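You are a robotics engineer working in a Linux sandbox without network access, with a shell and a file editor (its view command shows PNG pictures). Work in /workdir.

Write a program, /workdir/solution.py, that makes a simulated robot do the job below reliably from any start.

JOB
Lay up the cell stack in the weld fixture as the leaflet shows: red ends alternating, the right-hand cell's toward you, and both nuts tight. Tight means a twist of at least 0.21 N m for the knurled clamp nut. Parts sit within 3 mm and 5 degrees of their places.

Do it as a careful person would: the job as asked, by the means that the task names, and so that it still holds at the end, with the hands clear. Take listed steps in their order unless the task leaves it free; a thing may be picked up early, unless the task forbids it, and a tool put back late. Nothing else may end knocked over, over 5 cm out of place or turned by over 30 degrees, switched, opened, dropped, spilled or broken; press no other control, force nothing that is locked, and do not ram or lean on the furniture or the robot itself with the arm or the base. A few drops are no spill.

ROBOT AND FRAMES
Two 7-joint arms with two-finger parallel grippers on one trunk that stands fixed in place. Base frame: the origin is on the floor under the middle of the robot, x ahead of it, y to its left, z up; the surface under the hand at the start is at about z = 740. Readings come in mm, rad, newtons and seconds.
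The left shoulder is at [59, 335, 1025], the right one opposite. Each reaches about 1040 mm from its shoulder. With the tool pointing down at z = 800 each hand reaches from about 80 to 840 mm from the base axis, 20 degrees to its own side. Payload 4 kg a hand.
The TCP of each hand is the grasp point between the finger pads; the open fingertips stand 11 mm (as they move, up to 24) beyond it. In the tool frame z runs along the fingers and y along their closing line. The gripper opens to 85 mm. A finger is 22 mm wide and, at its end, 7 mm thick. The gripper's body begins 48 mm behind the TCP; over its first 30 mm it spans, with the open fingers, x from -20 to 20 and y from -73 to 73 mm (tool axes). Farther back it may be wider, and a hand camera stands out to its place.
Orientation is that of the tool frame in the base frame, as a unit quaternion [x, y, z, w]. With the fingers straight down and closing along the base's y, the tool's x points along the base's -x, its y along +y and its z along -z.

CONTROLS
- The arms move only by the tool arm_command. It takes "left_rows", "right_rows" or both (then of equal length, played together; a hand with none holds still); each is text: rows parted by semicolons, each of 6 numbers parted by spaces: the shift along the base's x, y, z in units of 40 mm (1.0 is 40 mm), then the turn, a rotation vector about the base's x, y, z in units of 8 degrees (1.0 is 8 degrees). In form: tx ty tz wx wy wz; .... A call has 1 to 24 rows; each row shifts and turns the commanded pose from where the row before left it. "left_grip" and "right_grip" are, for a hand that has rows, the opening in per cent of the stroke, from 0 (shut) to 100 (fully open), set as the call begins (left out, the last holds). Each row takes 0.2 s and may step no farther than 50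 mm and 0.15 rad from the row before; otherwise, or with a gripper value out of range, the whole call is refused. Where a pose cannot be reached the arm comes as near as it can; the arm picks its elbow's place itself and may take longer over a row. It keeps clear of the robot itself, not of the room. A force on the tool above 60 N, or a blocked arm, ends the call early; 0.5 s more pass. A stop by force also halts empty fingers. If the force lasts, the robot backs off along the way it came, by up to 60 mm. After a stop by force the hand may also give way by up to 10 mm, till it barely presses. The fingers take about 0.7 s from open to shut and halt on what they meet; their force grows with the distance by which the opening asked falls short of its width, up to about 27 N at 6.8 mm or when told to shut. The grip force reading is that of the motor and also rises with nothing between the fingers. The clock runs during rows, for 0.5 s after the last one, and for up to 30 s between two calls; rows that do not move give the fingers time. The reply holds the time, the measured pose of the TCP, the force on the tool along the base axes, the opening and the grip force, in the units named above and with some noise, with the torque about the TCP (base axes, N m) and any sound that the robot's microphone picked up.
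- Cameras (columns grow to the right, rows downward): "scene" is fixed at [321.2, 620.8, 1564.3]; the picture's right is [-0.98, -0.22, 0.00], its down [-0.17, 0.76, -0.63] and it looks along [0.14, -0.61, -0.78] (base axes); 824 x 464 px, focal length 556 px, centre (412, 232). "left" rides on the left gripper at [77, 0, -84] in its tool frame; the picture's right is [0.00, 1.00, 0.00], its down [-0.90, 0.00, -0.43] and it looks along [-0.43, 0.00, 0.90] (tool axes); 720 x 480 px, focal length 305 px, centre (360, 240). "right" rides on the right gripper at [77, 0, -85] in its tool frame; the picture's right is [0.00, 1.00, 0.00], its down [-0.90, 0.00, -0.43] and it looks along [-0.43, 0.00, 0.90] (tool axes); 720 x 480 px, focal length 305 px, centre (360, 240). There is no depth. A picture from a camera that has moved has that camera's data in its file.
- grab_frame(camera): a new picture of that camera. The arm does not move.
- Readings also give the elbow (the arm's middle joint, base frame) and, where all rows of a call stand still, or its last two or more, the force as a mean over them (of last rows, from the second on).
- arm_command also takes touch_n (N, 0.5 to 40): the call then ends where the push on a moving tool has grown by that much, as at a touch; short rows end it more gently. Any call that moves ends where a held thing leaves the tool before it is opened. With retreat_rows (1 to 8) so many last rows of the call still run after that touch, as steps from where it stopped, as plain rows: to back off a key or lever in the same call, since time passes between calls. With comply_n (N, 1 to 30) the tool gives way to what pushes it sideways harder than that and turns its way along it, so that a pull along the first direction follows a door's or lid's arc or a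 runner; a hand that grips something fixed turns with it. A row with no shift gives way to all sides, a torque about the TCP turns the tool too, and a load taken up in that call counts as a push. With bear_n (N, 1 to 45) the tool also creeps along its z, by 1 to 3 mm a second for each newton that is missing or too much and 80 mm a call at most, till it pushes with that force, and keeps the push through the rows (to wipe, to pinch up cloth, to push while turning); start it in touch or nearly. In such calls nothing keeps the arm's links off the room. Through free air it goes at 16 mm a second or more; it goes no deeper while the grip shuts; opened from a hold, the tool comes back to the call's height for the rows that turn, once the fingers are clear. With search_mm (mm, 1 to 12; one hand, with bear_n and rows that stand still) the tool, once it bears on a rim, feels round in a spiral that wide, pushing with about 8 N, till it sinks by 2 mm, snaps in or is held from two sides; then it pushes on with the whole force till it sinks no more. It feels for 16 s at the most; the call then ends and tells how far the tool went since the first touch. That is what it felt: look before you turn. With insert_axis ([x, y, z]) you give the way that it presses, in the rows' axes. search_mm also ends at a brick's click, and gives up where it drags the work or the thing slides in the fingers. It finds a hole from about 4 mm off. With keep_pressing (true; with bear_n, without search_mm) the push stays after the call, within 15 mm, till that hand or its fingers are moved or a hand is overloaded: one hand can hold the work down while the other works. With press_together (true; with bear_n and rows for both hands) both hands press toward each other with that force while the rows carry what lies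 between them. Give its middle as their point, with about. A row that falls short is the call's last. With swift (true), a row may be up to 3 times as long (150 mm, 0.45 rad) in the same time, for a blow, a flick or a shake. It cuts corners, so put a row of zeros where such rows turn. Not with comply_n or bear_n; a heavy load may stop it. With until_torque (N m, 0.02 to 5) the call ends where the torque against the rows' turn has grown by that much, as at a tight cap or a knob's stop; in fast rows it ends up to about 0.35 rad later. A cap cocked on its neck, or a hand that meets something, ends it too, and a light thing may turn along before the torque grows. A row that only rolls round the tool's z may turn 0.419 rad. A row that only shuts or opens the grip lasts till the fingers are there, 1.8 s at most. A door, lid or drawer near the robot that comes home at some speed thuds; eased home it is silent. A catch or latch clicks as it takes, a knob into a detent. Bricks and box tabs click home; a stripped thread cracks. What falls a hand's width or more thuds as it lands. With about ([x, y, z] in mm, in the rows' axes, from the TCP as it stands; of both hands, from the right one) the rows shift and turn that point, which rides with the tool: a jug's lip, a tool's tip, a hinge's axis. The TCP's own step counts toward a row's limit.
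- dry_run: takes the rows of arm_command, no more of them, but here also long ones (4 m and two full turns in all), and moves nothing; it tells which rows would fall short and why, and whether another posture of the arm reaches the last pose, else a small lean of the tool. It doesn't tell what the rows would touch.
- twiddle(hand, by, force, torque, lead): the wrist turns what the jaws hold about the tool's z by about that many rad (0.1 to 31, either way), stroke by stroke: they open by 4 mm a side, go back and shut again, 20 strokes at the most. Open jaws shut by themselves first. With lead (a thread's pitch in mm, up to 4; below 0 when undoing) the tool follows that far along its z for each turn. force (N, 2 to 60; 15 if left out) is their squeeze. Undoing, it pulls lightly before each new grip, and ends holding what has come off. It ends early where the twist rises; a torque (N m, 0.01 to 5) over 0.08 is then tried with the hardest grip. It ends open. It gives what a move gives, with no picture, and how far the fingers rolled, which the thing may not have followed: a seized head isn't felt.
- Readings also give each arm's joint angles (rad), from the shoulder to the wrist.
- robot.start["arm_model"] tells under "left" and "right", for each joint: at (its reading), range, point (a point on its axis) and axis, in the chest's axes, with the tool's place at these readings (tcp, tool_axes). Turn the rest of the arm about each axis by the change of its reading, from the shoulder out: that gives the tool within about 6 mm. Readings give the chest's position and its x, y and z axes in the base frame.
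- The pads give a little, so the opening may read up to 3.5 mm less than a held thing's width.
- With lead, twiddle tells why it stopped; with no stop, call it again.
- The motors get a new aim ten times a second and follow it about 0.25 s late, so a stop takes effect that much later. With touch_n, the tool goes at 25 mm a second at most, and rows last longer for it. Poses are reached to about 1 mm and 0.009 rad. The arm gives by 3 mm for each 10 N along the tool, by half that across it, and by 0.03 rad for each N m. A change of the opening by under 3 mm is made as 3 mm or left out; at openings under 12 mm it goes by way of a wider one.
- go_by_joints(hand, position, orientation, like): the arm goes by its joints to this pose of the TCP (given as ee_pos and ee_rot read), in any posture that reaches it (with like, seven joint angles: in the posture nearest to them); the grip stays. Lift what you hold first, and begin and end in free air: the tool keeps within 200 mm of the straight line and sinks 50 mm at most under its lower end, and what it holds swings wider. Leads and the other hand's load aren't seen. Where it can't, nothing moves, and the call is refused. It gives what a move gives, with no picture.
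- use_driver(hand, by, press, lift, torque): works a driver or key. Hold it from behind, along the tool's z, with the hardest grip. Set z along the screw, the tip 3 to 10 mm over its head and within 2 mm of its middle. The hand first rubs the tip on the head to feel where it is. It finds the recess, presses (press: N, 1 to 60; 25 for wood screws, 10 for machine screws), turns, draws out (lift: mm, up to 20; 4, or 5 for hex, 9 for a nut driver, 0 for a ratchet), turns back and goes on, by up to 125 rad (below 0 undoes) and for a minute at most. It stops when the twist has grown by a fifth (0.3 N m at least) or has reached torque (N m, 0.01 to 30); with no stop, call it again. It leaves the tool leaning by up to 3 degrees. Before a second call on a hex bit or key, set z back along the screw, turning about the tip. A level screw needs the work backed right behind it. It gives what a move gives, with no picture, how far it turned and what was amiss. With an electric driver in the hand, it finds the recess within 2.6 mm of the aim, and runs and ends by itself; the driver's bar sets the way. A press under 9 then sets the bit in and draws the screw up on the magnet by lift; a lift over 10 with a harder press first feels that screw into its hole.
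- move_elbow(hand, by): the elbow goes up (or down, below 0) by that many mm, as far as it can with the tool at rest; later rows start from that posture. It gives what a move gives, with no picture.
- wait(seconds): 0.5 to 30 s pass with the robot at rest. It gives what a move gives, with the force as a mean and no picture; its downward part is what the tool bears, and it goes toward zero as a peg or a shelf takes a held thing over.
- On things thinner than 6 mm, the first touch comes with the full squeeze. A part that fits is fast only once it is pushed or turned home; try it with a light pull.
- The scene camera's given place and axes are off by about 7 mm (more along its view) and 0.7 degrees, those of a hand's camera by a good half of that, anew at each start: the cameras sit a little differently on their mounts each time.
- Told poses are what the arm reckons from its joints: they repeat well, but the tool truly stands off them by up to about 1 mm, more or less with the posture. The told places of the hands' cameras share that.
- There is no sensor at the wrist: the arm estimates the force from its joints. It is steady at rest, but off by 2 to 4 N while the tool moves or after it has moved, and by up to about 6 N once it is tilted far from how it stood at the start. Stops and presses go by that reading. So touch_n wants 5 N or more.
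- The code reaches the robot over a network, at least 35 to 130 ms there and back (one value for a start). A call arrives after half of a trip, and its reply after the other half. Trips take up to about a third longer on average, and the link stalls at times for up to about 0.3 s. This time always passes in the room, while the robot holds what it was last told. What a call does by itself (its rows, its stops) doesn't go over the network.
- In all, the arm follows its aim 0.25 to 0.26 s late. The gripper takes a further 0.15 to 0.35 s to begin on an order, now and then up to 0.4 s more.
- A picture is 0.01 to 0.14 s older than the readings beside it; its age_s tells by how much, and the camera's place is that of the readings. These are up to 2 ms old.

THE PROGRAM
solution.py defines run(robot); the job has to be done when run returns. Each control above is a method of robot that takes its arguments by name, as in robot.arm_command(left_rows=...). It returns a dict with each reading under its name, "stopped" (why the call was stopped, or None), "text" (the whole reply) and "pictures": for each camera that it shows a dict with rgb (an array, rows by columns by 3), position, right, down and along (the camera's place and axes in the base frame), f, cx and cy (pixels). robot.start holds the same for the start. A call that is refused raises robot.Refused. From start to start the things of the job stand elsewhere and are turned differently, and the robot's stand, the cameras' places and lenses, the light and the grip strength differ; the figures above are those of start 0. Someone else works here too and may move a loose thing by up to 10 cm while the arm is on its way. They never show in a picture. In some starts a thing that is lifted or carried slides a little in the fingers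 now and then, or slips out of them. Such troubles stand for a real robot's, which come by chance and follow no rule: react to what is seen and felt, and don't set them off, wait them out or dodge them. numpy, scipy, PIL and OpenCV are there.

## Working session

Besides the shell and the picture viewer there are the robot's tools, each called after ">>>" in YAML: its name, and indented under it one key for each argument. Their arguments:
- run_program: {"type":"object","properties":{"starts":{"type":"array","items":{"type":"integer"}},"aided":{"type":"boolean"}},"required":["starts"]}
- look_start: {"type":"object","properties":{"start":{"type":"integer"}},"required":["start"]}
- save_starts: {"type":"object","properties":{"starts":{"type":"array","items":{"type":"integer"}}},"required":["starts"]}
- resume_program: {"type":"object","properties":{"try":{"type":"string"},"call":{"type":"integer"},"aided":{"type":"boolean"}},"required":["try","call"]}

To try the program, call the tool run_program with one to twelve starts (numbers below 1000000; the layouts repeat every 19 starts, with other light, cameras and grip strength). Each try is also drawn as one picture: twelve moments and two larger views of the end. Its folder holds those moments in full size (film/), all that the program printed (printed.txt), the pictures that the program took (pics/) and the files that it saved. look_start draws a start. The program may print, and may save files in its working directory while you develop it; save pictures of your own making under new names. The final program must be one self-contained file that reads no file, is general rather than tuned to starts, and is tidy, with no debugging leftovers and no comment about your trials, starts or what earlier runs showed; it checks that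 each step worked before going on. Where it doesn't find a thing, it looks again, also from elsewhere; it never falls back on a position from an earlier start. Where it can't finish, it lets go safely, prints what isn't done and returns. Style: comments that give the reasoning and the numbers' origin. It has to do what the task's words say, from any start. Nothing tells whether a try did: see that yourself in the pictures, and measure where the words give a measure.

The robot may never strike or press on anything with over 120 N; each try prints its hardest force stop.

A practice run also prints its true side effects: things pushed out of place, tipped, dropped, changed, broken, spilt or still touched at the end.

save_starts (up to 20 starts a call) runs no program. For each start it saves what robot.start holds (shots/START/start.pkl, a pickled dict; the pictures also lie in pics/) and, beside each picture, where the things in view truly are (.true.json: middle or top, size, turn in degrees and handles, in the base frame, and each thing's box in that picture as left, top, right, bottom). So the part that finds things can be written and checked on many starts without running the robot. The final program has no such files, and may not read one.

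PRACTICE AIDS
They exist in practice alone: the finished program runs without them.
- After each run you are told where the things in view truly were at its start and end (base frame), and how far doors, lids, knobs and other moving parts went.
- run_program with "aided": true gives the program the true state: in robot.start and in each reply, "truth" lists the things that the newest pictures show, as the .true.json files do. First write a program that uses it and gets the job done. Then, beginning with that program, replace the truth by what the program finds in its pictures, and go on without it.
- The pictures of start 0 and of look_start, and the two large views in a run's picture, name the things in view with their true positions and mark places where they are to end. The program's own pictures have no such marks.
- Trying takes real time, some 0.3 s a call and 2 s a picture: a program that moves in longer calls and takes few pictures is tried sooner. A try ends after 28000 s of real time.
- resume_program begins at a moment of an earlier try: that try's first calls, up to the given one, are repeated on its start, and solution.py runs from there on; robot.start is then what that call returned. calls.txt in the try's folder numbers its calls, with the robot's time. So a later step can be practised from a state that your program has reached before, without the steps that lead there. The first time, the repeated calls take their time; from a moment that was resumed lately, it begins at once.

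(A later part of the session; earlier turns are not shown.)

```bash
cd /workdir/dev && cat p60_bench.py p70_plan.py
```

```text
# ---------------------------------------------------------------- what is where

def settle(views, kind, T, spread, reach, others=(), about=None):
    """Fits a thing's pose to the edges that lie within so many mm of it in some pictures. spread
    tells how far it may shift and turn in the frame `about` (its top, unless given). Gives the
    pose and, for each picture, the share of its visible edges that are met."""
    about = T @ pose((0, 0, kind.height)) if about is None else about
    rest = inv(about) @ T
    pixels = max(3.0, reach * views[-1].f / norm(about[:3, 3] - views[-1].camera[:3, 3]))
    reaches = np.geomspace(pixels, 2, 2 + int(math.log2(pixels / 1.5)))
    x, met = fit(lambda x: [(view, kind, about @ nudge(x) @ rest, others) for view in views], spread, reaches)
    return about @ nudge(x) @ rest, np.array([m.sum() / (len(m) + 5) for m in met])


def calibrate(views, T):
    """From pictures of the fixture at about T, taken from three sides with the fingers open:
    the errors of camera and fingers, the fixture's pose, and how well the edges are met."""
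    pads, unmasked = make_open_pads(), copy.copy(views[0])
    unmasked.open = np.ones_like(unmasked.open)

    def scene(x, with_pads):
        for view in (*views, unmasked):
            view.correct(np.r_[x[:9], 0, 0, 0])
        return ([(view, FIXTURE, T @ nudge(x[9:]), ()) for view in views]
                + [(unmasked, pads, unmasked.tool, ())] * with_pads)

    # The fingers are so near that they only come within reach of the fit in its second part.
    spread = (4, 4, 6, 0.5, 0.5, 0.5, 0.7, 0.7, 0.7, 6, 6, 1, 0.1, 0.1, 3)
    x, _ = fit(lambda x: scene(x, False), spread, (14, 8, 4))
    x, met = fit(lambda x: scene(x, True), spread, (6, 3, 2), x)
    return x[:9], T @ nudge(x[9:]), min(m.sum() / (len(m) + 5) for m in met)


def loose_spread(kind):
    """Tall things may lean in or on a rack; low ones lie flat."""
    if kind.height > 50:
        return 5, 5, 4, 2.5, 1.5, 5
    return 4, 4, 1.5, 0.3, 0.3, 15 if kind.period else 1e-3


def best_fit(views, kind, starts, others):
    """The best of the fits of a loose thing from some starting poses, and its score."""
    fits = [settle(views, kind, T, loose_spread(kind), 6, others) for T in starts]
    return max(((T, met.mean()) for T, met in fits), key=lambda one: one[1])


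def edge_match(view, kind, T, others=()):
    """The share of a thing's edges that are met, with a short edge counting like a long one."""
    edges = Edges(view, kind, T, 2, others)
    return edges.met(view, T) @ edges.weights / (edges.weights.sum() + 1)


def held_pose(view, kind, T, frame):
    """The pose of a thing between the fingers, which was at T unless it has slid. The pads leave
    it free to shift and to pitch in the x-z plane of `frame`, and a round thing to turn."""
    turn = 3 if kind in LUGS else 0.3
    about = T @ frame
    kept = settle([view], kind, T, (0.7, 0.3, 0.7, 0.2, 0.4, turn), 1.2, (), about)[0]
    fits = [(edge_match(view, kind, kept) + 0.08, kept)]
    for z in (-2, -5, -8):
        start = about @ pose((0, 0, z))
        slid = settle([view], kind, start @ inv(frame), (0.7, 0.3, 3, 0.2, 1, turn), 3, (), start)[0]
        change = inv(about) @ slid @ frame
        fits.append((edge_match(view, kind, slid) - norm(change[:3, 3]) / 200 - norm(turn_of(change)) / 100 - (change[2, 3] > 0.5), slid))
    log('  held', ['%.2f' % s for s, _ in fits], show(inv(about) @ max(fits[1:], key=lambda one: one[0])[1] @ frame))  # dbg
    return max(fits, key=lambda one: one[0])[1]


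def sightings(view, kind, others):
    """Things of a kind in one picture, as (score, pose). True ones score 0.55 to 0.8 where they
    are seen well, look-alikes up to 0.4."""
    # Between two turns that are tried, the farthest patch moves by about 6 mm.
    radius = max(np.abs(points[:, :2]).max() for _, points in kind.patches)
    yaws = np.linspace(0, kind.period, max(1, math.ceil(kind.period * radius / 340)), endpoint=False)
    foot = BENCH_Z + {SEPARATOR: 6, PLATE: 6, CELL: 3}.get(kind, 0)     # the racks' floors are 6 mm up
    found = []
    for _, T in guesses(view, kind, foot, yaws, kind.count + 2):
        # A lug's foot is nearly square, so colours can't tell its turn.
        turns = (0, 45, 90, 135) if kind in (RED_LUG, BLACK_LUG) else (0,)
        T, edges = best_fit([view], kind, [T @ pose(yaw=turn) for turn in turns], others)
        found.append((edges * colour_at(view, kind, T), T))
    return found


class Thing:
    def __init__(self, kind, T, loose=True):
        self.kind, self.pose, self.loose = kind, T, loose
        self.snags = []         # turns of the hand at which the fingers failed to get round it

    @property
    def top(self):
        return carry(self.pose, (0, 0, self.kind.height))


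class Bench:
    """All that is known to stand on the bench, and where its mat has been seen bare."""

    GRID = np.stack(np.meshgrid(np.arange(150, 1050, 4.0), np.arange(-700, 700, 4.0), [BENCH_Z], indexing='ij'), -1)

    def __init__(self):
        self.things = []
        self.lost = {}          # for each kind, where one was last missed
        self.bare = np.zeros(self.GRID.shape[:2], bool)

    def of(self, kind):
        return [thing for thing in self.things if thing.kind is kind]

    def loose(self, kind):
        return [thing for thing in self.of(kind) if thing.loose]

    def forget(self, thing):
        self.things.remove(thing)
        self.lost[thing.kind] = np.r_[thing.top[:2], BENCH_Z]

    def others(self, but=None):
        return [(thing.kind, thing.pose) for thing in self.things if thing is not but]

    def bare_share(self, points):
        """How many of these points lie over mat that has been seen."""
        index = np.round((points[..., :2] - self.GRID[0, 0, 0, :2]) / 4).astype(int)
        index = np.clip(index, 0, np.array(self.bare.shape) - 1)
        return self.bare[index[..., 0], index[..., 1]].mean(-1)

    def add_leaflet(self, fixture):
        """The leaflet stands where its foot best fills the gap in the mat behind the fixture."""
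        def points(xs, ys):
            return np.array(list(itertools.product(xs, ys, [0])), float)

        places = carry(fixture, points(range(120, 340, 4), range(-150, 150, 8)))
        inside = points((6, 40), range(-205, 206, 10))
        outside = np.r_[points([-4], range(-205, 206, 10)), points(range(5, 60, 5), (-222, 222))]
        fits = []
        for yaw in np.arange(-20, 20.1, 1.5):
            shares = [self.bare_share(places[:, None] + carry(pose(yaw=yaw), some)) for some in (outside, inside)]
            score = shares[0] - shares[1]
            fits.append((score.max(), yaw, score.argmax()))
        _, yaw, best = max(fits)
        self.things.append(Thing(LEAFLET, pose(places[best], yaw), loose=False))

    def judges(self, view, thing):
        """Whether a picture would have to show a thing well, if it is still there."""
        points = carry(thing.pose, np.concatenate([points for _, points in thing.kind.patches]))
        shown = view.shows(points, 5)
        for shape, T in self.others(thing):
            shown &= ~shape.hides(carry(inv(T), view.camera[:3, 3]), carry(inv(T), points), 1.0)
        return shown.mean() > 0.9 and view.looks_down_on(thing.top, 40)

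    def refit(self, views, thing):
        """A tall thing's foot is easily taken for an edge of its rack, so upright is tried too."""
        upright = pose(thing.top - thing.kind.height * Z, yaw_of(thing.pose))
        starts = [thing.pose, upright] if tilt_of(thing.pose) > 1 else [thing.pose]
        return best_fit(views, thing.kind, starts, self.others(thing))

    def check(self, view, thing, sure=True):
        """Measures a thing that is within a few mm of where it was, or else forgets it."""
        T, edges = self.refit([view], thing)
        if edges * colour_at(view, thing.kind, T, alone=True) < 0.3:
            log('  FORGET', thing.kind.name, show(thing.pose), edges, colour_at(view, thing.kind, T, True))  # dbg
            self.forget(thing)
        elif sure or norm(thing.top - carry(T, (0, 0, thing.kind.height))) > 3:
            thing.pose = T

    def seated(self, views, thing, seat, proud):
        """Measures a thing that should be at its seat, but may stand up to so many mm proud of it.
        The job allows 3 mm and 5 degrees; a nut has to be down to within its last turn."""
        kind = thing.kind
        spread = (2, 1.5, 3, 1, 1.5, 3 if kind.period else 1e-3) if kind is not NUT else (0.5, 0.5, 3, 0.3, 0.3, 1e-3)
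        fits = [settle(views, kind, shifted(seat, z * Z), spread, 3, self.others(thing))
                for z in np.arange(0, min(proud, 30) + 1, 4)]
        T, edges = max(fits, key=lambda one: one[1].mean())
        miss = inv(seat) @ T
        score = edges.mean() * max(colour_at(view, kind, T, alone=True) for view in views)
        log('  seated', edges, round(score, 2), show(miss), np.array([f[1].mean() for f in fits]))  # dbg
        thing.pose = T
        if score < 0.25:
            self.forget(thing)
            return False
        return norm(miss[:2, 3]) < 2.5 and norm(turn_of(miss)) < 4.5 and miss[2, 3] < (1.2 if kind is NUT else 2.5)

    def take_in(self, views):
        """Brings the record up to date from new pictures."""
        for view in views:
            points = self.GRID[:, :, 0]
            self.bare |= ((view.read(view.colour('bench'), view.project(points)) > 127)
                          & view.looks_down_on(points, 55))
            for thing in [thing for thing in self.things if thing.loose and self.judges(view, thing)]:
                self.check(view, thing, sure=False)
        known = len(self.things)
        for kind in PARTS:
            if len(self.of(kind)) < kind.count:
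                found = [one for view in views for one in sightings(view, kind, self.others())]
                for score, T in sorted(found, key=lambda one: -one[0]):
                    if score > 0.48 and len(self.of(kind)) < kind.count and self.has_room(kind, T):
                        self.things.append(Thing(kind, T))
        # One picture leaves depth and lean rather open; several from different sides don't.
        for thing in self.things[known:]:
            some = [view for view in views if view.shows(thing.top) and view.looks_down_on(thing.top, 55)]
            thing.pose = self.refit(some or views, thing)[0]
            log('  new', thing.kind.name, show(thing.pose))  # dbg

    def has_room(self, kind, T):
        """A new thing can't be inside a known one, nor be a second sighting of it."""
        top = carry(T, (0, 0, kind.height))
        return (all(norm(thing.top - top) > 20 for thing in self.things)
                and gap(solids([(kind, T)]), solids(self.others())) > -5)


# ---------------------------------------------------------------- the leaflet's steps

class Place:
    """Where a thing belongs. entry: how far it slides down its guides; thread: how far it is
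    screwed down after that."""

    def __init__(self, name, kind, at, entry, yaw=0, thread=0.0):
        self.name, self.kind, self.pose, self.entry, self.thread = name, kind, pose(at, yaw), entry, thread
        self.thing, self.troubles = None, 0

    def seats(self, T):
        """All the poses in which the thing sits right, with the fixture at T."""
        return [T @ self.pose @ pose(yaw=turn) for turn in range(0, 360, self.kind.period or 90)]


CARRIER_Z, TERMINAL_Z, NUT_Z = FLOOR + 91, FLOOR + 94.8, FLOOR + 99.5


def make_steps():
    """The leaflet's steps 2 to 6. The robot stands on the fixture's -x side, so the right-hand
    cell is the one at -y, and its red end is toward the robot at a turn of 180 degrees."""
    sides = (('left', 1), ('right', -1))
    sheets = [Place('middle separator', SEPARATOR, (0, 0, FLOOR), COMB_TOP - FLOOR)]
    sheets += [Place(side + ' separator', SEPARATOR, (0, a * PITCH, FLOOR), COMB_TOP - FLOOR) for side, a in sides]
    sheets += [Place(side + ' plate', PLATE, (0, a * PLATE_Y, FLOOR), COMB_TOP - FLOOR) for side, a in sides]
    # The cells that have to be turned round go first, while the separators can still give way.
    cells = [Place('cell %d from the right' % (n + 1), CELL, (0, (n - 1.5) * PITCH, FLOOR), PLATE.height, 180 * (1 - n % 2))
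             for n in (2, 0, 1, 3)]
    carrier = [Place('carrier', CARRIER, (0, 0, CARRIER_Z), STUD_TOP - CARRIER_Z)]
    nuts = [Place(side + ' nut', NUT, (0, a * STUD_Y, NUT_Z), 3, thread=STUD_TOP - 3 - NUT_Z) for side, a in sides]
    bars = [Place('far %s bridge' % side, BRIDGE, (TERMINAL_X, a * PITCH, TERMINAL_Z), 5) for side, a in sides]
    bars += [Place('near bridge', BRIDGE, (-TERMINAL_X, 0, TERMINAL_Z), 5),
             Place('black lug', BLACK_LUG, (-TERMINAL_X, 1.5 * PITCH, TERMINAL_Z), 5),
             Place('red lug', RED_LUG, (-TERMINAL_X, -1.5 * PITCH, TERMINAL_Z), 5)]
    return sheets + cells + carrier + nuts + bars


# ---------------------------------------------------------------- ways to hold and move a thing

class Grasp:
    """A way to hold a thing: the fingers close along the y of a frame that is turned by yaw, and
    reach down to the height `low` on it. lean tips the wrist toward the camera's side."""

    def __init__(self, kind, yaw, width, low, lean, cost):
        self.kind, self.yaw, self.width, self.low, self.lean, self.cost = kind, yaw, width, low, lean, cost
        self.askew = kind is BRIDGE and yaw % 90 > 0
        self.cost += 3 * self.askew
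        self.frame = pose((0, 0, (low + kind.height) / 2), yaw)
        sine, cosine = abs(math.sin(math.radians(lean))), math.cos(math.radians(lean))
        beyond = ((kind.height - low) / 2 - 11 * sine) / cosine     # the fingers are 22 mm wide
        self.pose = self.frame @ pose(pitch=-lean) @ DOWN @ pose((0, 0, beyond - fingertip(width)))


def make_grasps(kind, sides, lows, best_lean):
    return [Grasp(kind, yaw, width, low, lean, abs(lean - best_lean) / 12 + (lean / 25) ** 4 + lows.index(low))
            for yaw, width in sides for low in lows for lean in range(-48, 49, 6)]


ROUND = range(0, 360, 30)
# A bridge's block is 24 by 16. Across its corners it is held well enough to be taken out of a tight spot.
BRIDGE_SIDES = [(yaw, norm(np.abs(pose(yaw=yaw)[:2, 1]) @ (24, 16))) for yaw in ROUND]
GRASPS = {SEPARATOR: make_grasps(SEPARATOR, ((0, 3), (180, 3)), (58,), 18),
          PLATE: make_grasps(PLATE, ((0, 8), (180, 8)), (64, 72), 18),
          CELL: make_grasps(CELL, ((0, 26), (180, 26)), (77,), 12),
          CARRIER: make_grasps(CARRIER, ((90, 22), (270, 22)), (11,), 0),
          NUT: make_grasps(NUT, [(yaw, 30) for yaw in ROUND], (4,), 0),
          BRIDGE: make_grasps(BRIDGE, BRIDGE_SIDES, (7.5,), 0),
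          RED_LUG: make_grasps(RED_LUG, [(yaw, 15.5) for yaw in ROUND], (7.5,), 0),
          BLACK_LUG: make_grasps(BLACK_LUG, [(yaw, 15.5) for yaw in ROUND], (7.5,), 0)}


def opening(width, play):
    """Openings under 12 mm are reached by way of a wider one, so none is used."""
    return max(14.0, width + play)


PICK_PLAY, PUT_PLAY = 14.0, 8.0


def strain(hand, T, kind):
    """A cost for coming near the end of the arm's reach or of its last joint's range."""
    slack = hand.slack(T, kind.mass)
    turn = hand.turn_left(T) if slack >= 0 else -90
    if turn < -10:
        return math.inf
    return max(0, 2 - slack / 20) + max(0, 2 - turn / 8) + abs(hand.numbers(T)[5]) / 600


def clearance(T, width, play, obstacles):
    """The room that the gripper has at a pose, both shut on a thing and opened from it."""
    return gap(solids([(make_gripper(w), T) for w in (width, opening(width, play))]), obstacles, 10.0)


def crowding(room):
    return math.inf if room < 1.0 else max(0, 8 - room) / 3


def pick_pose(hand, grasp, T):
    """A far thing may be taken a little askew; the fingers square it up as they shut."""
    return hand.in_reach(T @ grasp.pose, carry(T, grasp.frame[:3, 3]), grasp.kind.mass, 8)


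def pick_costs(hands, kind, T, obstacles, snags=()):
    """What it costs to take up a thing at T, for each hand and grasp that can."""
    costs = {}
    for hand, grasp in itertools.product(hands, GRASPS[kind]):
        if hand.slack(T @ grasp.pose, kind.mass) > -45:
            tool = pick_pose(hand, grasp, T)
            cost = strain(hand, tool, kind) + norm(turn_of(inv(tool) @ T @ grasp.pose))
            cost += sum(5 for yaw in snags if abs(wrap(yaw_of(tool) - yaw, 180)) < 35)
            if cost < math.inf:
                cost += crowding(clearance(tool, grasp.width, PICK_PLAY, obstacles))
            if cost < math.inf:
                costs[hand, grasp] = cost + grasp.cost
    return costs


def put_costs(holds, T, entry, obstacles, short=0.0):
    """The same for setting a thing down at T, or letting it go so many mm short of that."""
    costs = {}
    for hand, grasp in holds:
        tool = T @ grasp.pose
        cost = strain(hand, shifted(tool, (entry + 15) * Z), grasp.kind)
        if cost < math.inf:
            cost += crowding(clearance(shifted(tool, short * Z), grasp.width, PUT_PLAY, obstacles))
        if cost < math.inf:
            costs[hand, grasp] = cost
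    return costs


def place_costs(holds, place, fixture, obstacles):
    """The least cost of filling a place, and the thing's pose there, for each hand and grasp."""
    # A nut is spun down about the tool's axis, and the wrist needs room to turn.
    holds = [(hand, grasp) for hand, grasp in holds if not grasp.askew and not (place.kind is NUT and grasp.lean)]
    best = {}
    for T in place.seats(shifted(fixture, place.thread * Z)):
        for (hand, grasp), cost in put_costs(holds, T, place.entry, obstacles, 20 * (place.kind is CELL)).items():
            if place.kind is NUT:
                cost += (170 - hand.turn_left(T @ grasp.pose)) / 40
            if cost < best.get((hand, grasp), (math.inf,))[0]:
                best[hand, grasp] = cost, T
    return best


class Move:
    """A hand takes a thing from its origin to a goal: its place, or else a free spot."""

    def __init__(self, cost, hand, grasp, thing, goal, place=None):
        self.cost, self.hand, self.grasp, self.thing = cost, hand, grasp, thing
        self.origin, self.goal, self.place = thing.pose, goal, place


AWKWARD = 7.0       # an easy move costs 0 to 3


def direct_moves(hands, bench, fixture, thing, place):
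    """The ways to take a thing to its place in one go."""
    obstacles = solids(bench.others(thing))
    picks = pick_costs(hands, thing.kind, thing.pose, obstacles, thing.snags)
    return [Move(picks[hold] + cost, *hold, thing, T, place)
            for hold, (cost, T) in place_costs(picks, place, fixture, obstacles).items()]


def free_spots(bench, thing, fixture):
    """Poses on bare mat with room round them, those nearest to the fixture's front first."""
    low, high = (corner for corner in bounds(solids([(thing.kind, np.eye(4))])))
    low, high = low.min(0) - 12, high.max(0) + 12
    foot = np.array(list(itertools.product(np.arange(low[0], high[0] + 4, 5), np.arange(low[1], high[1] + 4, 5), [0])))
    places = carry(fixture, list(itertools.product(range(-300, 61, 20), range(-400, 501, 20), [0])))
    places = places[np.argsort(np.linalg.norm(places - carry(fixture, (-190, 0, 0)), axis=1))]
    yaws = range(0, thing.kind.period or 90, 90)
    bare = np.array([bench.bare_share(places[:, None] + carry(pose(yaw=yaw), foot)) == 1 for yaw in yaws])
    obstacles = solids(bench.others(thing))
    for i, j in zip(*np.nonzero(bare.T)):
        T = pose(places[i], yaws[j])
        if gap(solids([(thing.kind, T)]), obstacles) > 20:
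            yield T


def staging_moves(hands, bench, fixture, thing, place):
    """The ways to take a thing to a free spot from which it can go to its place."""
    if thing.kind in SHEETS:        # they don't stand by themselves
        return []
    obstacles = solids(bench.others(thing))
    picks = pick_costs(hands, thing.kind, thing.pose, obstacles, thing.snags)
    finals = place_costs(list(itertools.product(hands, GRASPS[thing.kind])), place, fixture, obstacles)
    moves, spots = [], 0
    for T in free_spots(bench, thing, fixture) if picks and finals else ():
        puts = put_costs(picks, T, 0, obstacles)
        again = pick_costs(hands, thing.kind, T, obstacles) if puts else {}
        rest = min((again[hold] + finals[hold][0] for hold in again if hold in finals), default=None)
        if rest is not None:
            moves += [Move(picks[hold] + cost + rest, *hold, thing, T) for hold, cost in puts.items()]
            spots += 1
            if spots == 12:
                break
    return moves


def hemmed_in(hands, bench, fixture, places):
    """The low things that will be much harder to get at once the stack stands beside them."""
    stack = [(place.kind, place.seats(fixture)[0]) for place in places if place.kind in (PLATE, CELL, CARRIER)]
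    for thing in [thing for kind in (NUT, *BUSBARS) for thing in bench.loose(kind)]:
        now = bench.others(thing)
        later = stack + [(kind, T) for kind, T in now if kind not in (*SHEETS, CELL, CARRIER)]
        costs = [min(pick_costs(hands, thing.kind, thing.pose, solids(some)).values(), default=99) for some in (now, later)]
        log("  hemmed?", thing.kind.name, costs) if costs[1] > 4 else 0  # dbg
        if costs[1] > costs[0] + 2.5:
            yield thing
```

```bash
cd /workdir/dev && cat p80_job.py p90_dbg.py
```

```text
# ---------------------------------------------------------------- the job

class Job:
    def __init__(self, robot):
        self.robot = robot
        self.hands = [Hand(robot, 'right'), Hand(robot, 'left')]
        self.bench = Bench()
        self.places = make_steps()
        self.fixture = None
        self.busy = None        # the hand that is out over the bench
        self.move = None        # the move that it is making

    # ------------------------------------------------------------ looking round

    def park(self, hand):
        hand.travel(stance([330, 400 * hand.sign, 1050, 0, 0, 50 * hand.sign]), OPEN)

    def use(self, hand):
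        """Only one hand is over the bench at a time."""
        for other in self.hands:
            if other is not hand and self.busy in (other, None):
                self.park(other)
        self.busy = hand

    def look(self, hand, target, height, yaw, lean=0.0):
        """A picture of a point. It is of use even if the arm doesn't quite get there."""
        self.use(hand)
        with contextlib.suppress(Trouble):
            hand.travel(hand.overlooking(target, height, yaw, lean), OPEN)
        return hand.picture()

    def spot_fixture(self, views):
        """The fixture's rough pose from these pictures, or else from new ones of the bench."""
        stations = [(hand, np.array([x, 150 * hand.sign, BENCH_Z])) for x in (550, 400, 700) for hand in self.hands]
        while True:
            found = [one for view in views for one in guesses(view, FIXTURE, BENCH_Z, np.arange(-28, 29, 4), 1)]
            log('spot', [(round(s, 2), show(T)) for s, T in found])  # dbg
            if found:
                return max(found, key=lambda one: one[0])[1]
            if not stations:
                raise Trouble('the weld fixture is not to be seen')
            views = [self.look(*stations.pop(0), 380, 0)]

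    def calibrate(self, hand, T):
        """Measures a hand's camera against the fixture, seen from three sides. A right fit
        meets about 0.7 of the edges."""
        for turn in (0, 15, 30):
            views = [self.look(hand, carry(T, (0, 0, 30)), 260, hand.sign * (yaw + turn), lean)
                     for yaw, lean in ((5, 15), (90, 0), (180, -20))]
            errors, T, quality = calibrate(views, self.spot_fixture(views[::-1][:1 + turn]))
            log('calibrated', hand.side, errors, quality, show(T))  # dbg
            if quality > 0.5:
                break
        else:
            raise Trouble('the weld fixture could not be measured')
        if self.fixture is None:
            self.fixture = Thing(FIXTURE, pose((*T[:2, 3], BENCH_Z), yaw_of(T)), loose=False)
            self.bench.things.append(self.fixture)
        hand.errors = np.r_[errors, self.fixture.pose[:3, 3] - T[:3, 3]]
        for view in views:
            view.correct(hand.errors)
        return views

    def sweep(self, hand, turn=0):
        """Pictures of a hand's half of the bench: behind the fixture, the rack, and the front."""
        s, middle = hand.sign, self.fixture.pose[:3, 3]
        back, front = ((200, 420), (420, 170)) if s > 0 else ((0, -260), (-290, -60))
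        stations = [((120, y, 0), 320, 180 - turn, -22) for y in back] + [((40, 270 * s, 50), 290, 5 + turn, 0)]
        stations += [((-150, y, 0), 320, 5 + turn, -8) for y in front]
        return [self.look(hand, middle + at, height, s * yaw, lean) for at, height, yaw, lean in stations]

    def survey(self):
        T = self.spot_fixture([View(self.robot.start['pictures'][hand.side], OPEN, hand.errors) for hand in self.hands])
        views = []
        for hand in self.hands:
            views += self.calibrate(hand, T) + self.sweep(hand)
            T = self.fixture.pose
        self.bench.take_in(views)
        self.bench.add_leaflet(T)
        for hand in self.hands:
            hand.far_x = T[0, 3] + 120

    def search(self, kind):
        """Looks for a missing thing: from three sides where one was lost, then all over the bench."""
        near = self.bench.lost.get(kind, self.fixture.pose[:3, 3])
        hands = sorted(self.hands, key=lambda hand: norm(hand.shoulder - near))
        looks = itertools.chain(([self.look(hands[0], near, 280, hands[0].sign * yaw)] for yaw in (5, 95, 185)),
                                (self.sweep(hand, turn) for turn in (0, 70) for hand in hands))
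        for views in looks:
            self.bench.take_in(views)
            if len(self.bench.of(kind)) == kind.count:
                return

    # ------------------------------------------------------------ taking up

    def inspect(self, move):
        """Looks at a thing from close above. Gives the picture, if all there is as was planned for."""
        hand, thing = move.hand, move.thing
        before, known = thing.pose, list(self.bench.things)
        yaw = hand.numbers(pick_pose(hand, move.grasp, before))[5]
        # From a little to one side, a tall thing shows its face, and with that its lean.
        aside = pose(yaw=yaw)[:3, 1] * (55 if thing.kind.height > 50 else 0)
        aside *= np.sign(aside @ (hand.shoulder - thing.top))
        view = self.look(hand, thing.top + aside, 200, yaw, min(max(move.grasp.lean, -12), 12))
        self.bench.check(view, thing)
        self.bench.take_in([view])
        change = inv(before) @ thing.pose
        log('  inspect', self.bench.things == known, show(change))  # dbg
        return view if self.bench.things == known and norm(change[:3, 3]) < 5 and norm(turn_of(change)) < 5 else None

    def pick(self, move, view):
        hand, grasp, thing = move.hand, move.grasp, move.thing
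        kind = thing.kind
        over = (kind.height - grasp.low + 8) * Z
        hand.travel(shifted(pick_pose(hand, grasp, thing.pose), over), opening(grasp.width, PICK_PLAY))
        close = hand.picture()
        T, (_, edges) = settle([view, close], kind, thing.pose, loose_spread(kind), 2.5, self.bench.others(thing))
        log('  hover', round(edges, 2), round(colour_at(close, kind, T, True), 2), show(inv(thing.pose) @ T), show(T))  # dbg
        if edges * colour_at(close, kind, T, alone=True) < 0.25:
            raise Trouble('the %s is no longer where it was' % kind.name)
        thing.pose = move.origin = T
        tool = pick_pose(hand, grasp, T)
        hand.move(shifted(tool, over - 3 * Z))
        if hand.feel(tool) and hand.tool[2, 3] > tool[2, 3] + 2.5:
            thing.snags.append(yaw_of(tool))
            raise Trouble('the fingers met something beside the %s' % kind.name)
        hand.grip(0)
        log('  gripped', hand.width, hand.reply[hand.side + '_finger_force'], hand.force, show(inv(tool) @ hand.tool))  # dbg
        # The reading may be up to 3.5 mm under a held thing's width.
        if not max(grasp.width - 4, 0.5) < hand.width < grasp.width + 2.5:
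            thing.snags.append(yaw_of(tool))
            hand.grip(opening(grasp.width, PICK_PLAY))
            raise Trouble('the fingers did not shut on the %s as they should' % kind.name)
        # The pads square the thing up, so only its place and its pitch between them are left open.
        T = inv(T @ grasp.frame) @ hand.tool
        hand.hold = grasp.frame @ pose((T[0, 3], 0, T[2, 3]), pitch=math.degrees(math.atan2(-T[0, 2], -T[2, 2]))) @ DOWN
        hand.load, hand.held_width, thing.loose = thing, hand.width, False
        note('gripped', move, hand.picture())  # dbg
        hand.move(shifted(hand.aim, 30 * Z), 10.0)

    # ------------------------------------------------------------ setting down

    def gauge(self, move, view):
        """Measures how the thing sits in the fingers."""
        hand, thing = move.hand, move.thing
        T = held_pose(view, thing.kind, thing.pose, move.grasp.frame)
        log('  in hand', show(inv(thing.pose @ move.grasp.frame) @ T @ move.grasp.frame), 'w', hand.width)  # dbg
        note('gauge', move, view, out=T)  # dbg
        thing.pose, hand.hold = T, inv(T) @ view.tool

    def sight(self, move):
        """Takes a picture, and from it measures both the thing and its goal, so that the
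        camera's and the arm's errors drop out. The busbars go by the carrier's windows."""
        view = move.hand.picture()
        # Close over the comb, a sheet's foot can't be told from the slot behind it.
        if move.thing.kind not in SHEETS:
            self.gauge(move, view)
        anchor = self.bench.of(CARRIER)[0] if move.thing.kind in BUSBARS else self.fixture
        T, (edges,) = settle([view], anchor.kind, anchor.pose, (1, 1, 1, 0.1, 0.1, 0.2), 2, self.bench.others(anchor),
                             pose(carry(anchor.pose, (0, 0, 60 * (anchor.kind is FIXTURE)))))
        seen = T @ inv(self.fixture.pose @ pose((0, 0, CARRIER_Z * (anchor.kind is CARRIER)))) @ move.goal
        log('  anchor', round(edges, 2), show(inv(move.goal) @ seen), 'miss', show(inv(seen) @ move.thing.pose))  # dbg
        return seen

    def let_go(self, move, T):
        """Opens the fingers from a thing that is to rest at T, and draws them up off it."""
        hand, thing = move.hand, move.thing
        thing.pose, hand.load = T, None
        hand.grip(opening(move.grasp.width, PUT_PLAY))
        hand.move(shifted(hand.aim, (thing.kind.height - move.grasp.low + 10) * Z), 8.0)

    def set_down(self, move, T):
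        """Stands a thing on the mat, or back in its rack, and lets go when that bears it."""
        hand = move.hand
        hand.travel(shifted(T @ hand.hold, 45 * Z))
        self.gauge(move, hand.picture())
        hand.move(shifted(T @ hand.hold, 35 * Z))
        hand.feel(shifted(T @ hand.hold, -4 * Z))
        log('  set down', show(inv(T) @ hand.tool @ inv(hand.hold)), hand.force)  # dbg
        self.let_go(move, T)
        move.thing.loose = True

    def line_up(self, move, offset):
        """Brings the thing to just over its guides, and gives its goal as seen from there."""
        hand, entry = move.hand, move.place.entry
        # A sheet first stops where the camera sees its foot against the fixture's plain floor.
        first = (move.goal @ move.grasp.frame)[:3, :3] @ ((35, 0, 30) if move.thing.kind in SHEETS else (0, 0, 20))
        hand.travel(shifted(move.goal @ hand.hold, first + entry * Z))
        self.gauge(move, hand.picture())
        seen = shifted(move.goal, offset)
        # Small moves end up to 1 mm off, so it closes in till one ends well.
        for height in (12, 8, 5, 3):
            hand.move(shifted(seen @ hand.hold, (entry + height) * Z))
            seen = shifted(self.sight(move), offset)
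            miss = inv(seen) @ move.thing.pose
            if height < 12 and norm(miss[:2, 3]) < 0.5 and tilt_of(miss) < 0.5:
                break
        return seen

    def insert(self, move):
        """Feeds a thing into its place by feel. If it catches, it is lifted, measured again and
        tried a little to one side."""
        hand, place, kind = move.hand, move.place, move.thing.kind
        obstacles = solids(self.bench.others(move.thing))
        for dx, dy in ((0, 0), (0, 0), (0, 0.8), (0, -0.8), (1, 0), (-1, 0)):
            seen = self.line_up(move, (dx, dy, 0))
            # Beside a neighbour the fingers can't follow a cell to the floor; it slides the last bit.
            short = next((z for z in range(25) if clearance(shifted(move.goal @ hand.hold, z * Z), move.grasp.width,
                                                            PUT_PLAY, obstacles) > 1), 25) * (kind is CELL)
            hand.feel(shifted(seen @ hand.hold, (short or -3) * Z), 8.0)
            left = (inv(seen) @ hand.tool @ inv(hand.hold))[2, 3]
            log('  fed', bool(hand.reply['stopped']), 'short', short, show(inv(seen) @ hand.tool @ inv(hand.hold)), hand.force)  # dbg
            if left < short + min(place.entry / 2, 6):
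                break
            log('  CAUGHT'); hand.picture()  # dbg
            hand.move(shifted(hand.aim, (place.entry + 20 - left) * Z), 8.0)
        else:
            raise Trouble('the %s did not go in' % place.name)
        place.thing = move.thing
        if kind is NUT:
            self.tighten(move)
        self.let_go(move, shifted(move.goal, -place.thread * Z))

    def twiddle(self, hand, by, torque):
        """Turns a nut down, and tells whether the twist rose. The stud is M8, so 1.25 mm a turn."""
        hand.note(self.robot.twiddle(hand=hand.side, by=by, force=20, torque=torque, lead=1.25))
        hand.aim = hand.tool
        log('  twiddle', torque, hand.reply.get('fingers rolled'), hand.reply['stopped'], hand.numbers(hand.aim))  # dbg
        return bool(hand.reply['stopped'])

    def tighten(self, move):
        """Spins a nut down till it stops twice running at 0.3 N m. As the wrist's reading of a twist
        can be 0.2 N m off, it then gets a last turn up to 0.45 N m or till the pads slip."""
        hand, stops = move.hand, []
        hand.load = None
        tight = shifted(move.goal @ move.grasp.pose, -move.place.thread * Z)
        while len(stops) < 8 and stops[-2:] != [True, True]:
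            stops.append(self.twiddle(hand, 31, 0.3))
            # The open fingers go back onto the stud's axis, 3 mm up for the turns of the next call.
            level = pose(tight[:3, 3] + 3 * Z, yaw_of(hand.aim)) @ DOWN
            hand.follow([hand.aim, level, level])
        self.twiddle(hand, 1.5, 0.45)
        hand.unwind()

    def press(self, move):
        """Pushes a thing that stands proud down into its guides, one finger each side of its middle."""
        hand, thing = move.hand, move.thing
        tools = [thing.pose @ pose((0, 0, thing.kind.height + fingertip(45)), move.grasp.yaw + turn) @ DOWN
                 for turn in (90, -90)]
        tool = min(tools, key=lambda tool: strain(hand, tool, thing.kind))
        hand.travel(shifted(tool, 8 * Z), 45)
        hand.feel(shifted(tool, (move.goal[2, 3] - thing.pose[2, 3] - 4) * Z), 14.0)
        hand.move(shifted(hand.aim, 25 * Z))

    def seated(self, hand, place):
        """Looks whether a thing sits in its place, and measures it."""
        thing = place.thing
        seat = min(place.seats(self.fixture.pose), key=lambda T: norm(turn_of(inv(T) @ thing.pose)))
        yaw = hand.numbers(hand.aim)[5]
        views = [self.look(hand, thing.top + pose(yaw=yaw)[:3, 1] * aside, 170, yaw) for aside in (-45, 45)]
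        return self.bench.seated(views, thing, seat, place.entry + place.thread)

    def confirm(self, move):
        """Checks a thing in its place, and helps it home if it stands proud. If it doesn't get
        there, it counts as loose again."""
        place, thing = move.place, move.thing
        for attempt in range(3):
            if self.seated(move.hand, place):
                return
            over = norm(thing.pose[:2, 3] - move.goal[:2, 3]) < 4
            if thing not in self.bench.things or not over or thing.kind in BUSBARS or attempt == 2:
                break
            if thing.kind is NUT:
                move.hand.travel(thing.pose @ move.grasp.pose, opening(move.grasp.width, PICK_PLAY))
                self.tighten(move)
            else:
                self.press(move)
        place.thing, thing.loose = None, True
        raise Trouble('the %s does not sit right' % place.name)

    # ------------------------------------------------------------ the steps

    def choose(self, moves):
        """The cheapest of the moves that the arm's joints allow."""
        for move in sorted(moves, key=lambda move: move.cost)[:12]:
            hand, take, leave = move.hand, pick_pose(move.hand, move.grasp, move.thing.pose), move.goal @ move.grasp.pose
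            self.use(hand)
            over = shifted(leave, (move.place.entry + 15 if move.place else 15) * Z)
            if hand.allows([hand.aloft(take), take, hand.aloft(take), hand.aloft(leave), over, leave]):
                return move
            log('  not allowed', hand.side, hand.numbers(take), hand.numbers(leave))  # dbg
        return None

    def plan(self, place):
        """The next move toward filling a place."""
        known = self.hands, self.bench, self.fixture.pose
        if place is self.places[0]:
            for thing in hemmed_in(*known, self.places):
                move = self.choose(staging_moves(*known, thing, next(p for p in self.places if p.kind is thing.kind)))
                if move:
                    return move
        if not self.bench.loose(place.kind):
            self.search(place.kind)
        things = self.bench.loose(place.kind)
        if not things:
            raise Trouble('no %s was found standing on the bench' % place.kind.name)
        moves = [move for thing in things for move in direct_moves(*known, thing, place)]
        # A move by way of a free spot takes longer, so it is weighed only where the direct ones are awkward.
        move = self.choose([move for move in moves if move.cost < AWKWARD])
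        move = move or self.choose([move for move in moves if move.cost >= AWKWARD]
                                   + [move for thing in things for move in staging_moves(*known, thing, place)])
        if not move:
            raise Trouble('no %s can be reached' % place.kind.name)
        return move

    def advance(self, place):
        """Makes one move toward filling a place."""
        move = self.move = self.plan(place)
        log(place.name, 'direct' if move.place else 'STAGE ' + move.thing.kind.name, move.hand.side, 'cost %.1f' % move.cost, 'grasp', move.grasp.yaw, move.grasp.lean, move.grasp.low, show(move.thing.pose), '->', show(move.goal))  # dbg
        view = self.inspect(move)
        if view:
            self.pick(move, view)
            if move.place:
                self.insert(move)
                self.confirm(move)
            else:
                self.set_down(move, move.goal)

    def free_hand(self):
        """After a trouble: what is still held goes back where it came from, and what has left the
        fingers will have to be found again."""
        hand = self.busy
        if hand.load and not hand.lost_load():
            with contextlib.suppress(Trouble):
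                self.set_down(self.move, self.move.origin)
        if hand.load and hand.lost_load():
            hand.load.pose = hand.tool @ inv(hand.hold)
            self.bench.forget(hand.load)
            hand.load = None

    def do(self):
        self.survey()
        for place in self.places:
            for _ in range(10):
                if not place.thing:
                    snapshot(self)  # dbg
                    try:
                        self.advance(place)
                    except Trouble as trouble:
                        print('Trouble:', trouble)
                        log('TROUBLE', trouble)  # dbg
                        place.troubles += 1
                        self.free_hand()
                        if place.troubles > 2: raise  # dbg
            if not place.thing:
                raise Trouble('the %s is not in its place' % place.name)
        self.park(self.busy)
        print('Done.')


def run(robot):
    robot = Recorder(robot)  # dbg
    try:
        Job(robot).do()
    except Trouble as trouble:
        print('Not done:', trouble)
    finally:  # dbg
        robot.save()  # dbg


import pickle, sys, time  # dbg
np.set_printoptions(precision=2, suppress=True, linewidth=200)
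CALLS = [0, 0.0]
LOG, FITS, NOTES, PICS = [], [], [], [0, None]
def log(*a):
    if LOG: print('[%d %.0fs]' % tuple(CALLS), *a, file=LOG[0], flush=True)
    else: print('[%d %.0fs]' % tuple(CALLS), *a)
_i0, _c0, _s0 = View.__init__, View.correct, settle
def _vinit(s, p, w, e): s.raw = (dict({k: v for k, v in p.items() if k != 'rgb'}, n=p.get('n', PICS[0])), w); s.truth = PICS[1]; _i0(s, p, w, e)
def _vcorr(s, e): s.err = np.array(e); _c0(s, e)
View.__init__, View.correct = _vinit, _vcorr
def settle(views, kind, T, spread, reach, others=(), about=None):
    out = _s0(views, kind, T, spread, reach, others, about); f = sys._getframe(1)
    while f.f_code.co_name in ('best_fit', 'refit', '<listcomp>', '<genexpr>'): f = f.f_back
    if LOG and f.f_code.co_name != 'sightings':
        FITS.append(dict(call=CALLS[0], by=f.f_code.co_name, views=[(*v.raw, v.err) for v in views], kind=kind.name, T=T, out=out[0], score=out[1], others=[(k.name, P) for k, P in others], about=about, spread=spread, reach=reach))
    return out
def true_near(truth, kind, T):
    c = carry(T, (0, 0, (kind.height if kind is not CELL else 95) / 2))
    some = [t for t in (truth['things'] if isinstance(truth, dict) else truth or []) if kind.name in t['name']]
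    t = min(some, key=lambda t: norm(t['centre'] - c), default=None)
    return (t['centre'] - c, t['tilt'], t['yaw']) if t and norm(t['centre'] - c) < 25 else None
def note(tag, move, view, **more):
    g, T = move.grasp, move.thing.pose
    NOTES.append(dict(tag=tag, call=CALLS[0], kind=g.kind.name, grasp=(g.yaw, g.lean, g.low), frame=g.frame, T=T, view=(*view.raw, view.err), truth=view.truth, **more))
    T = more.get('out', T); t = true_near(view.truth, g.kind, T)
    if t: log('  TRUTH', tag, 'off', (T @ g.frame)[:3, :3].T @ t[0], 'tilt', t[1], 'mine %.1f' % tilt_of(T))
def show(T): return '(%.2f %.2f %.2f | %.2f %.2f %.2f)' % (*T[:3, 3], *Rotation.from_matrix(T[:3, :3]).as_euler('ZYX', degrees=True)[::-1])
class Recorder:
    def __init__(self, robot):
        self.robot, self.start, self.tape, self.t0 = robot, robot.start, [], time.time()
        self.tape.append(('start', {}, self.thin(robot.start)))
        if type(robot).__name__ != 'Replay': LOG.append(open('log.txt', 'w'))
    def thin(self, r):
        r = dict(r)
        if r.get('pictures'): r['pictures'] = {c: {k: v for k, v in p.items() if k != 'rgb'} for c, p in r['pictures'].items()}
        return r
    def __getattr__(self, name):
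        f = getattr(self.robot, name)
        if name == 'Refused': return f
        def call(**kw):
            try: r = f(**kw)
            except self.robot.Refused as e:
                self.tape.append((name, kw, str(e))); log('REFUSED', name, str(e)[:300]); raise
            self.tape.append((name, kw, self.thin(r))); CALLS[0] += 1; CALLS[1] = r.get('t', CALLS[1])
            if r.get('pictures'): PICS[:] = PICS[0] + 1, r.get('truth')
            extra = [l for l in r['text'].splitlines() if 'sound' in l.lower() or 'heard' in l.lower() or 'microph' in l.lower()]
            if extra or (r.get('stopped') and 'touch_n' not in kw): log('   !!', name, r.get('stopped'), extra)
            return r
        return call
    def save(self):
        if type(self.robot).__name__ != 'Replay': pickle.dump(self.tape, open('tape.pkl', 'wb')); pickle.dump(FITS, open('fits.pkl', 'wb')); pickle.dump(NOTES, open('notes.pkl', 'wb'))
        log('real time', round(time.time() - self.t0), 'cpu', round(time.process_time()))
def state_of(job):
    things = job.bench.things
    return dict(things=[(t.kind.name, t.pose, t.loose, t.snags) for t in things], bare=np.packbits(job.bench.bare),
                hands=[(h.errors, h.told_error, h.far_x, h.aim) for h in job.hands], busy=job.hands.index(job.busy),
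                places=[things.index(p.thing) if p.thing else None for p in job.places], call=CALLS[0])
def snapshot(job):
    if type(job.robot.robot).__name__ != 'Replay' and not job.busy.load:
        SNAPS[CALLS[0]] = state_of(job); pickle.dump(SNAPS, open('snaps.pkl', 'wb'))
SNAPS = {}
def restore(job, s):
    kinds = {k.name: k for k in (*PARTS, FIXTURE, LEAFLET)}
    for name, T, loose, snags in s['things']:
        job.bench.things.append(Thing(kinds[name], T, loose)); job.bench.things[-1].snags = snags
    job.bench.bare = np.unpackbits(s['bare'])[:job.bench.bare.size].reshape(job.bench.bare.shape).astype(bool)
    for h, v in zip(job.hands, s['hands']): h.errors, h.told_error, h.far_x, h.aim = v
    job.busy, job.fixture = job.hands[s['busy']], job.bench.of(FIXTURE)[0]
    for p, i in zip(job.places, s['places']): p.thing = None if i is None else job.bench.things[i]
    job.survey = lambda: None
```

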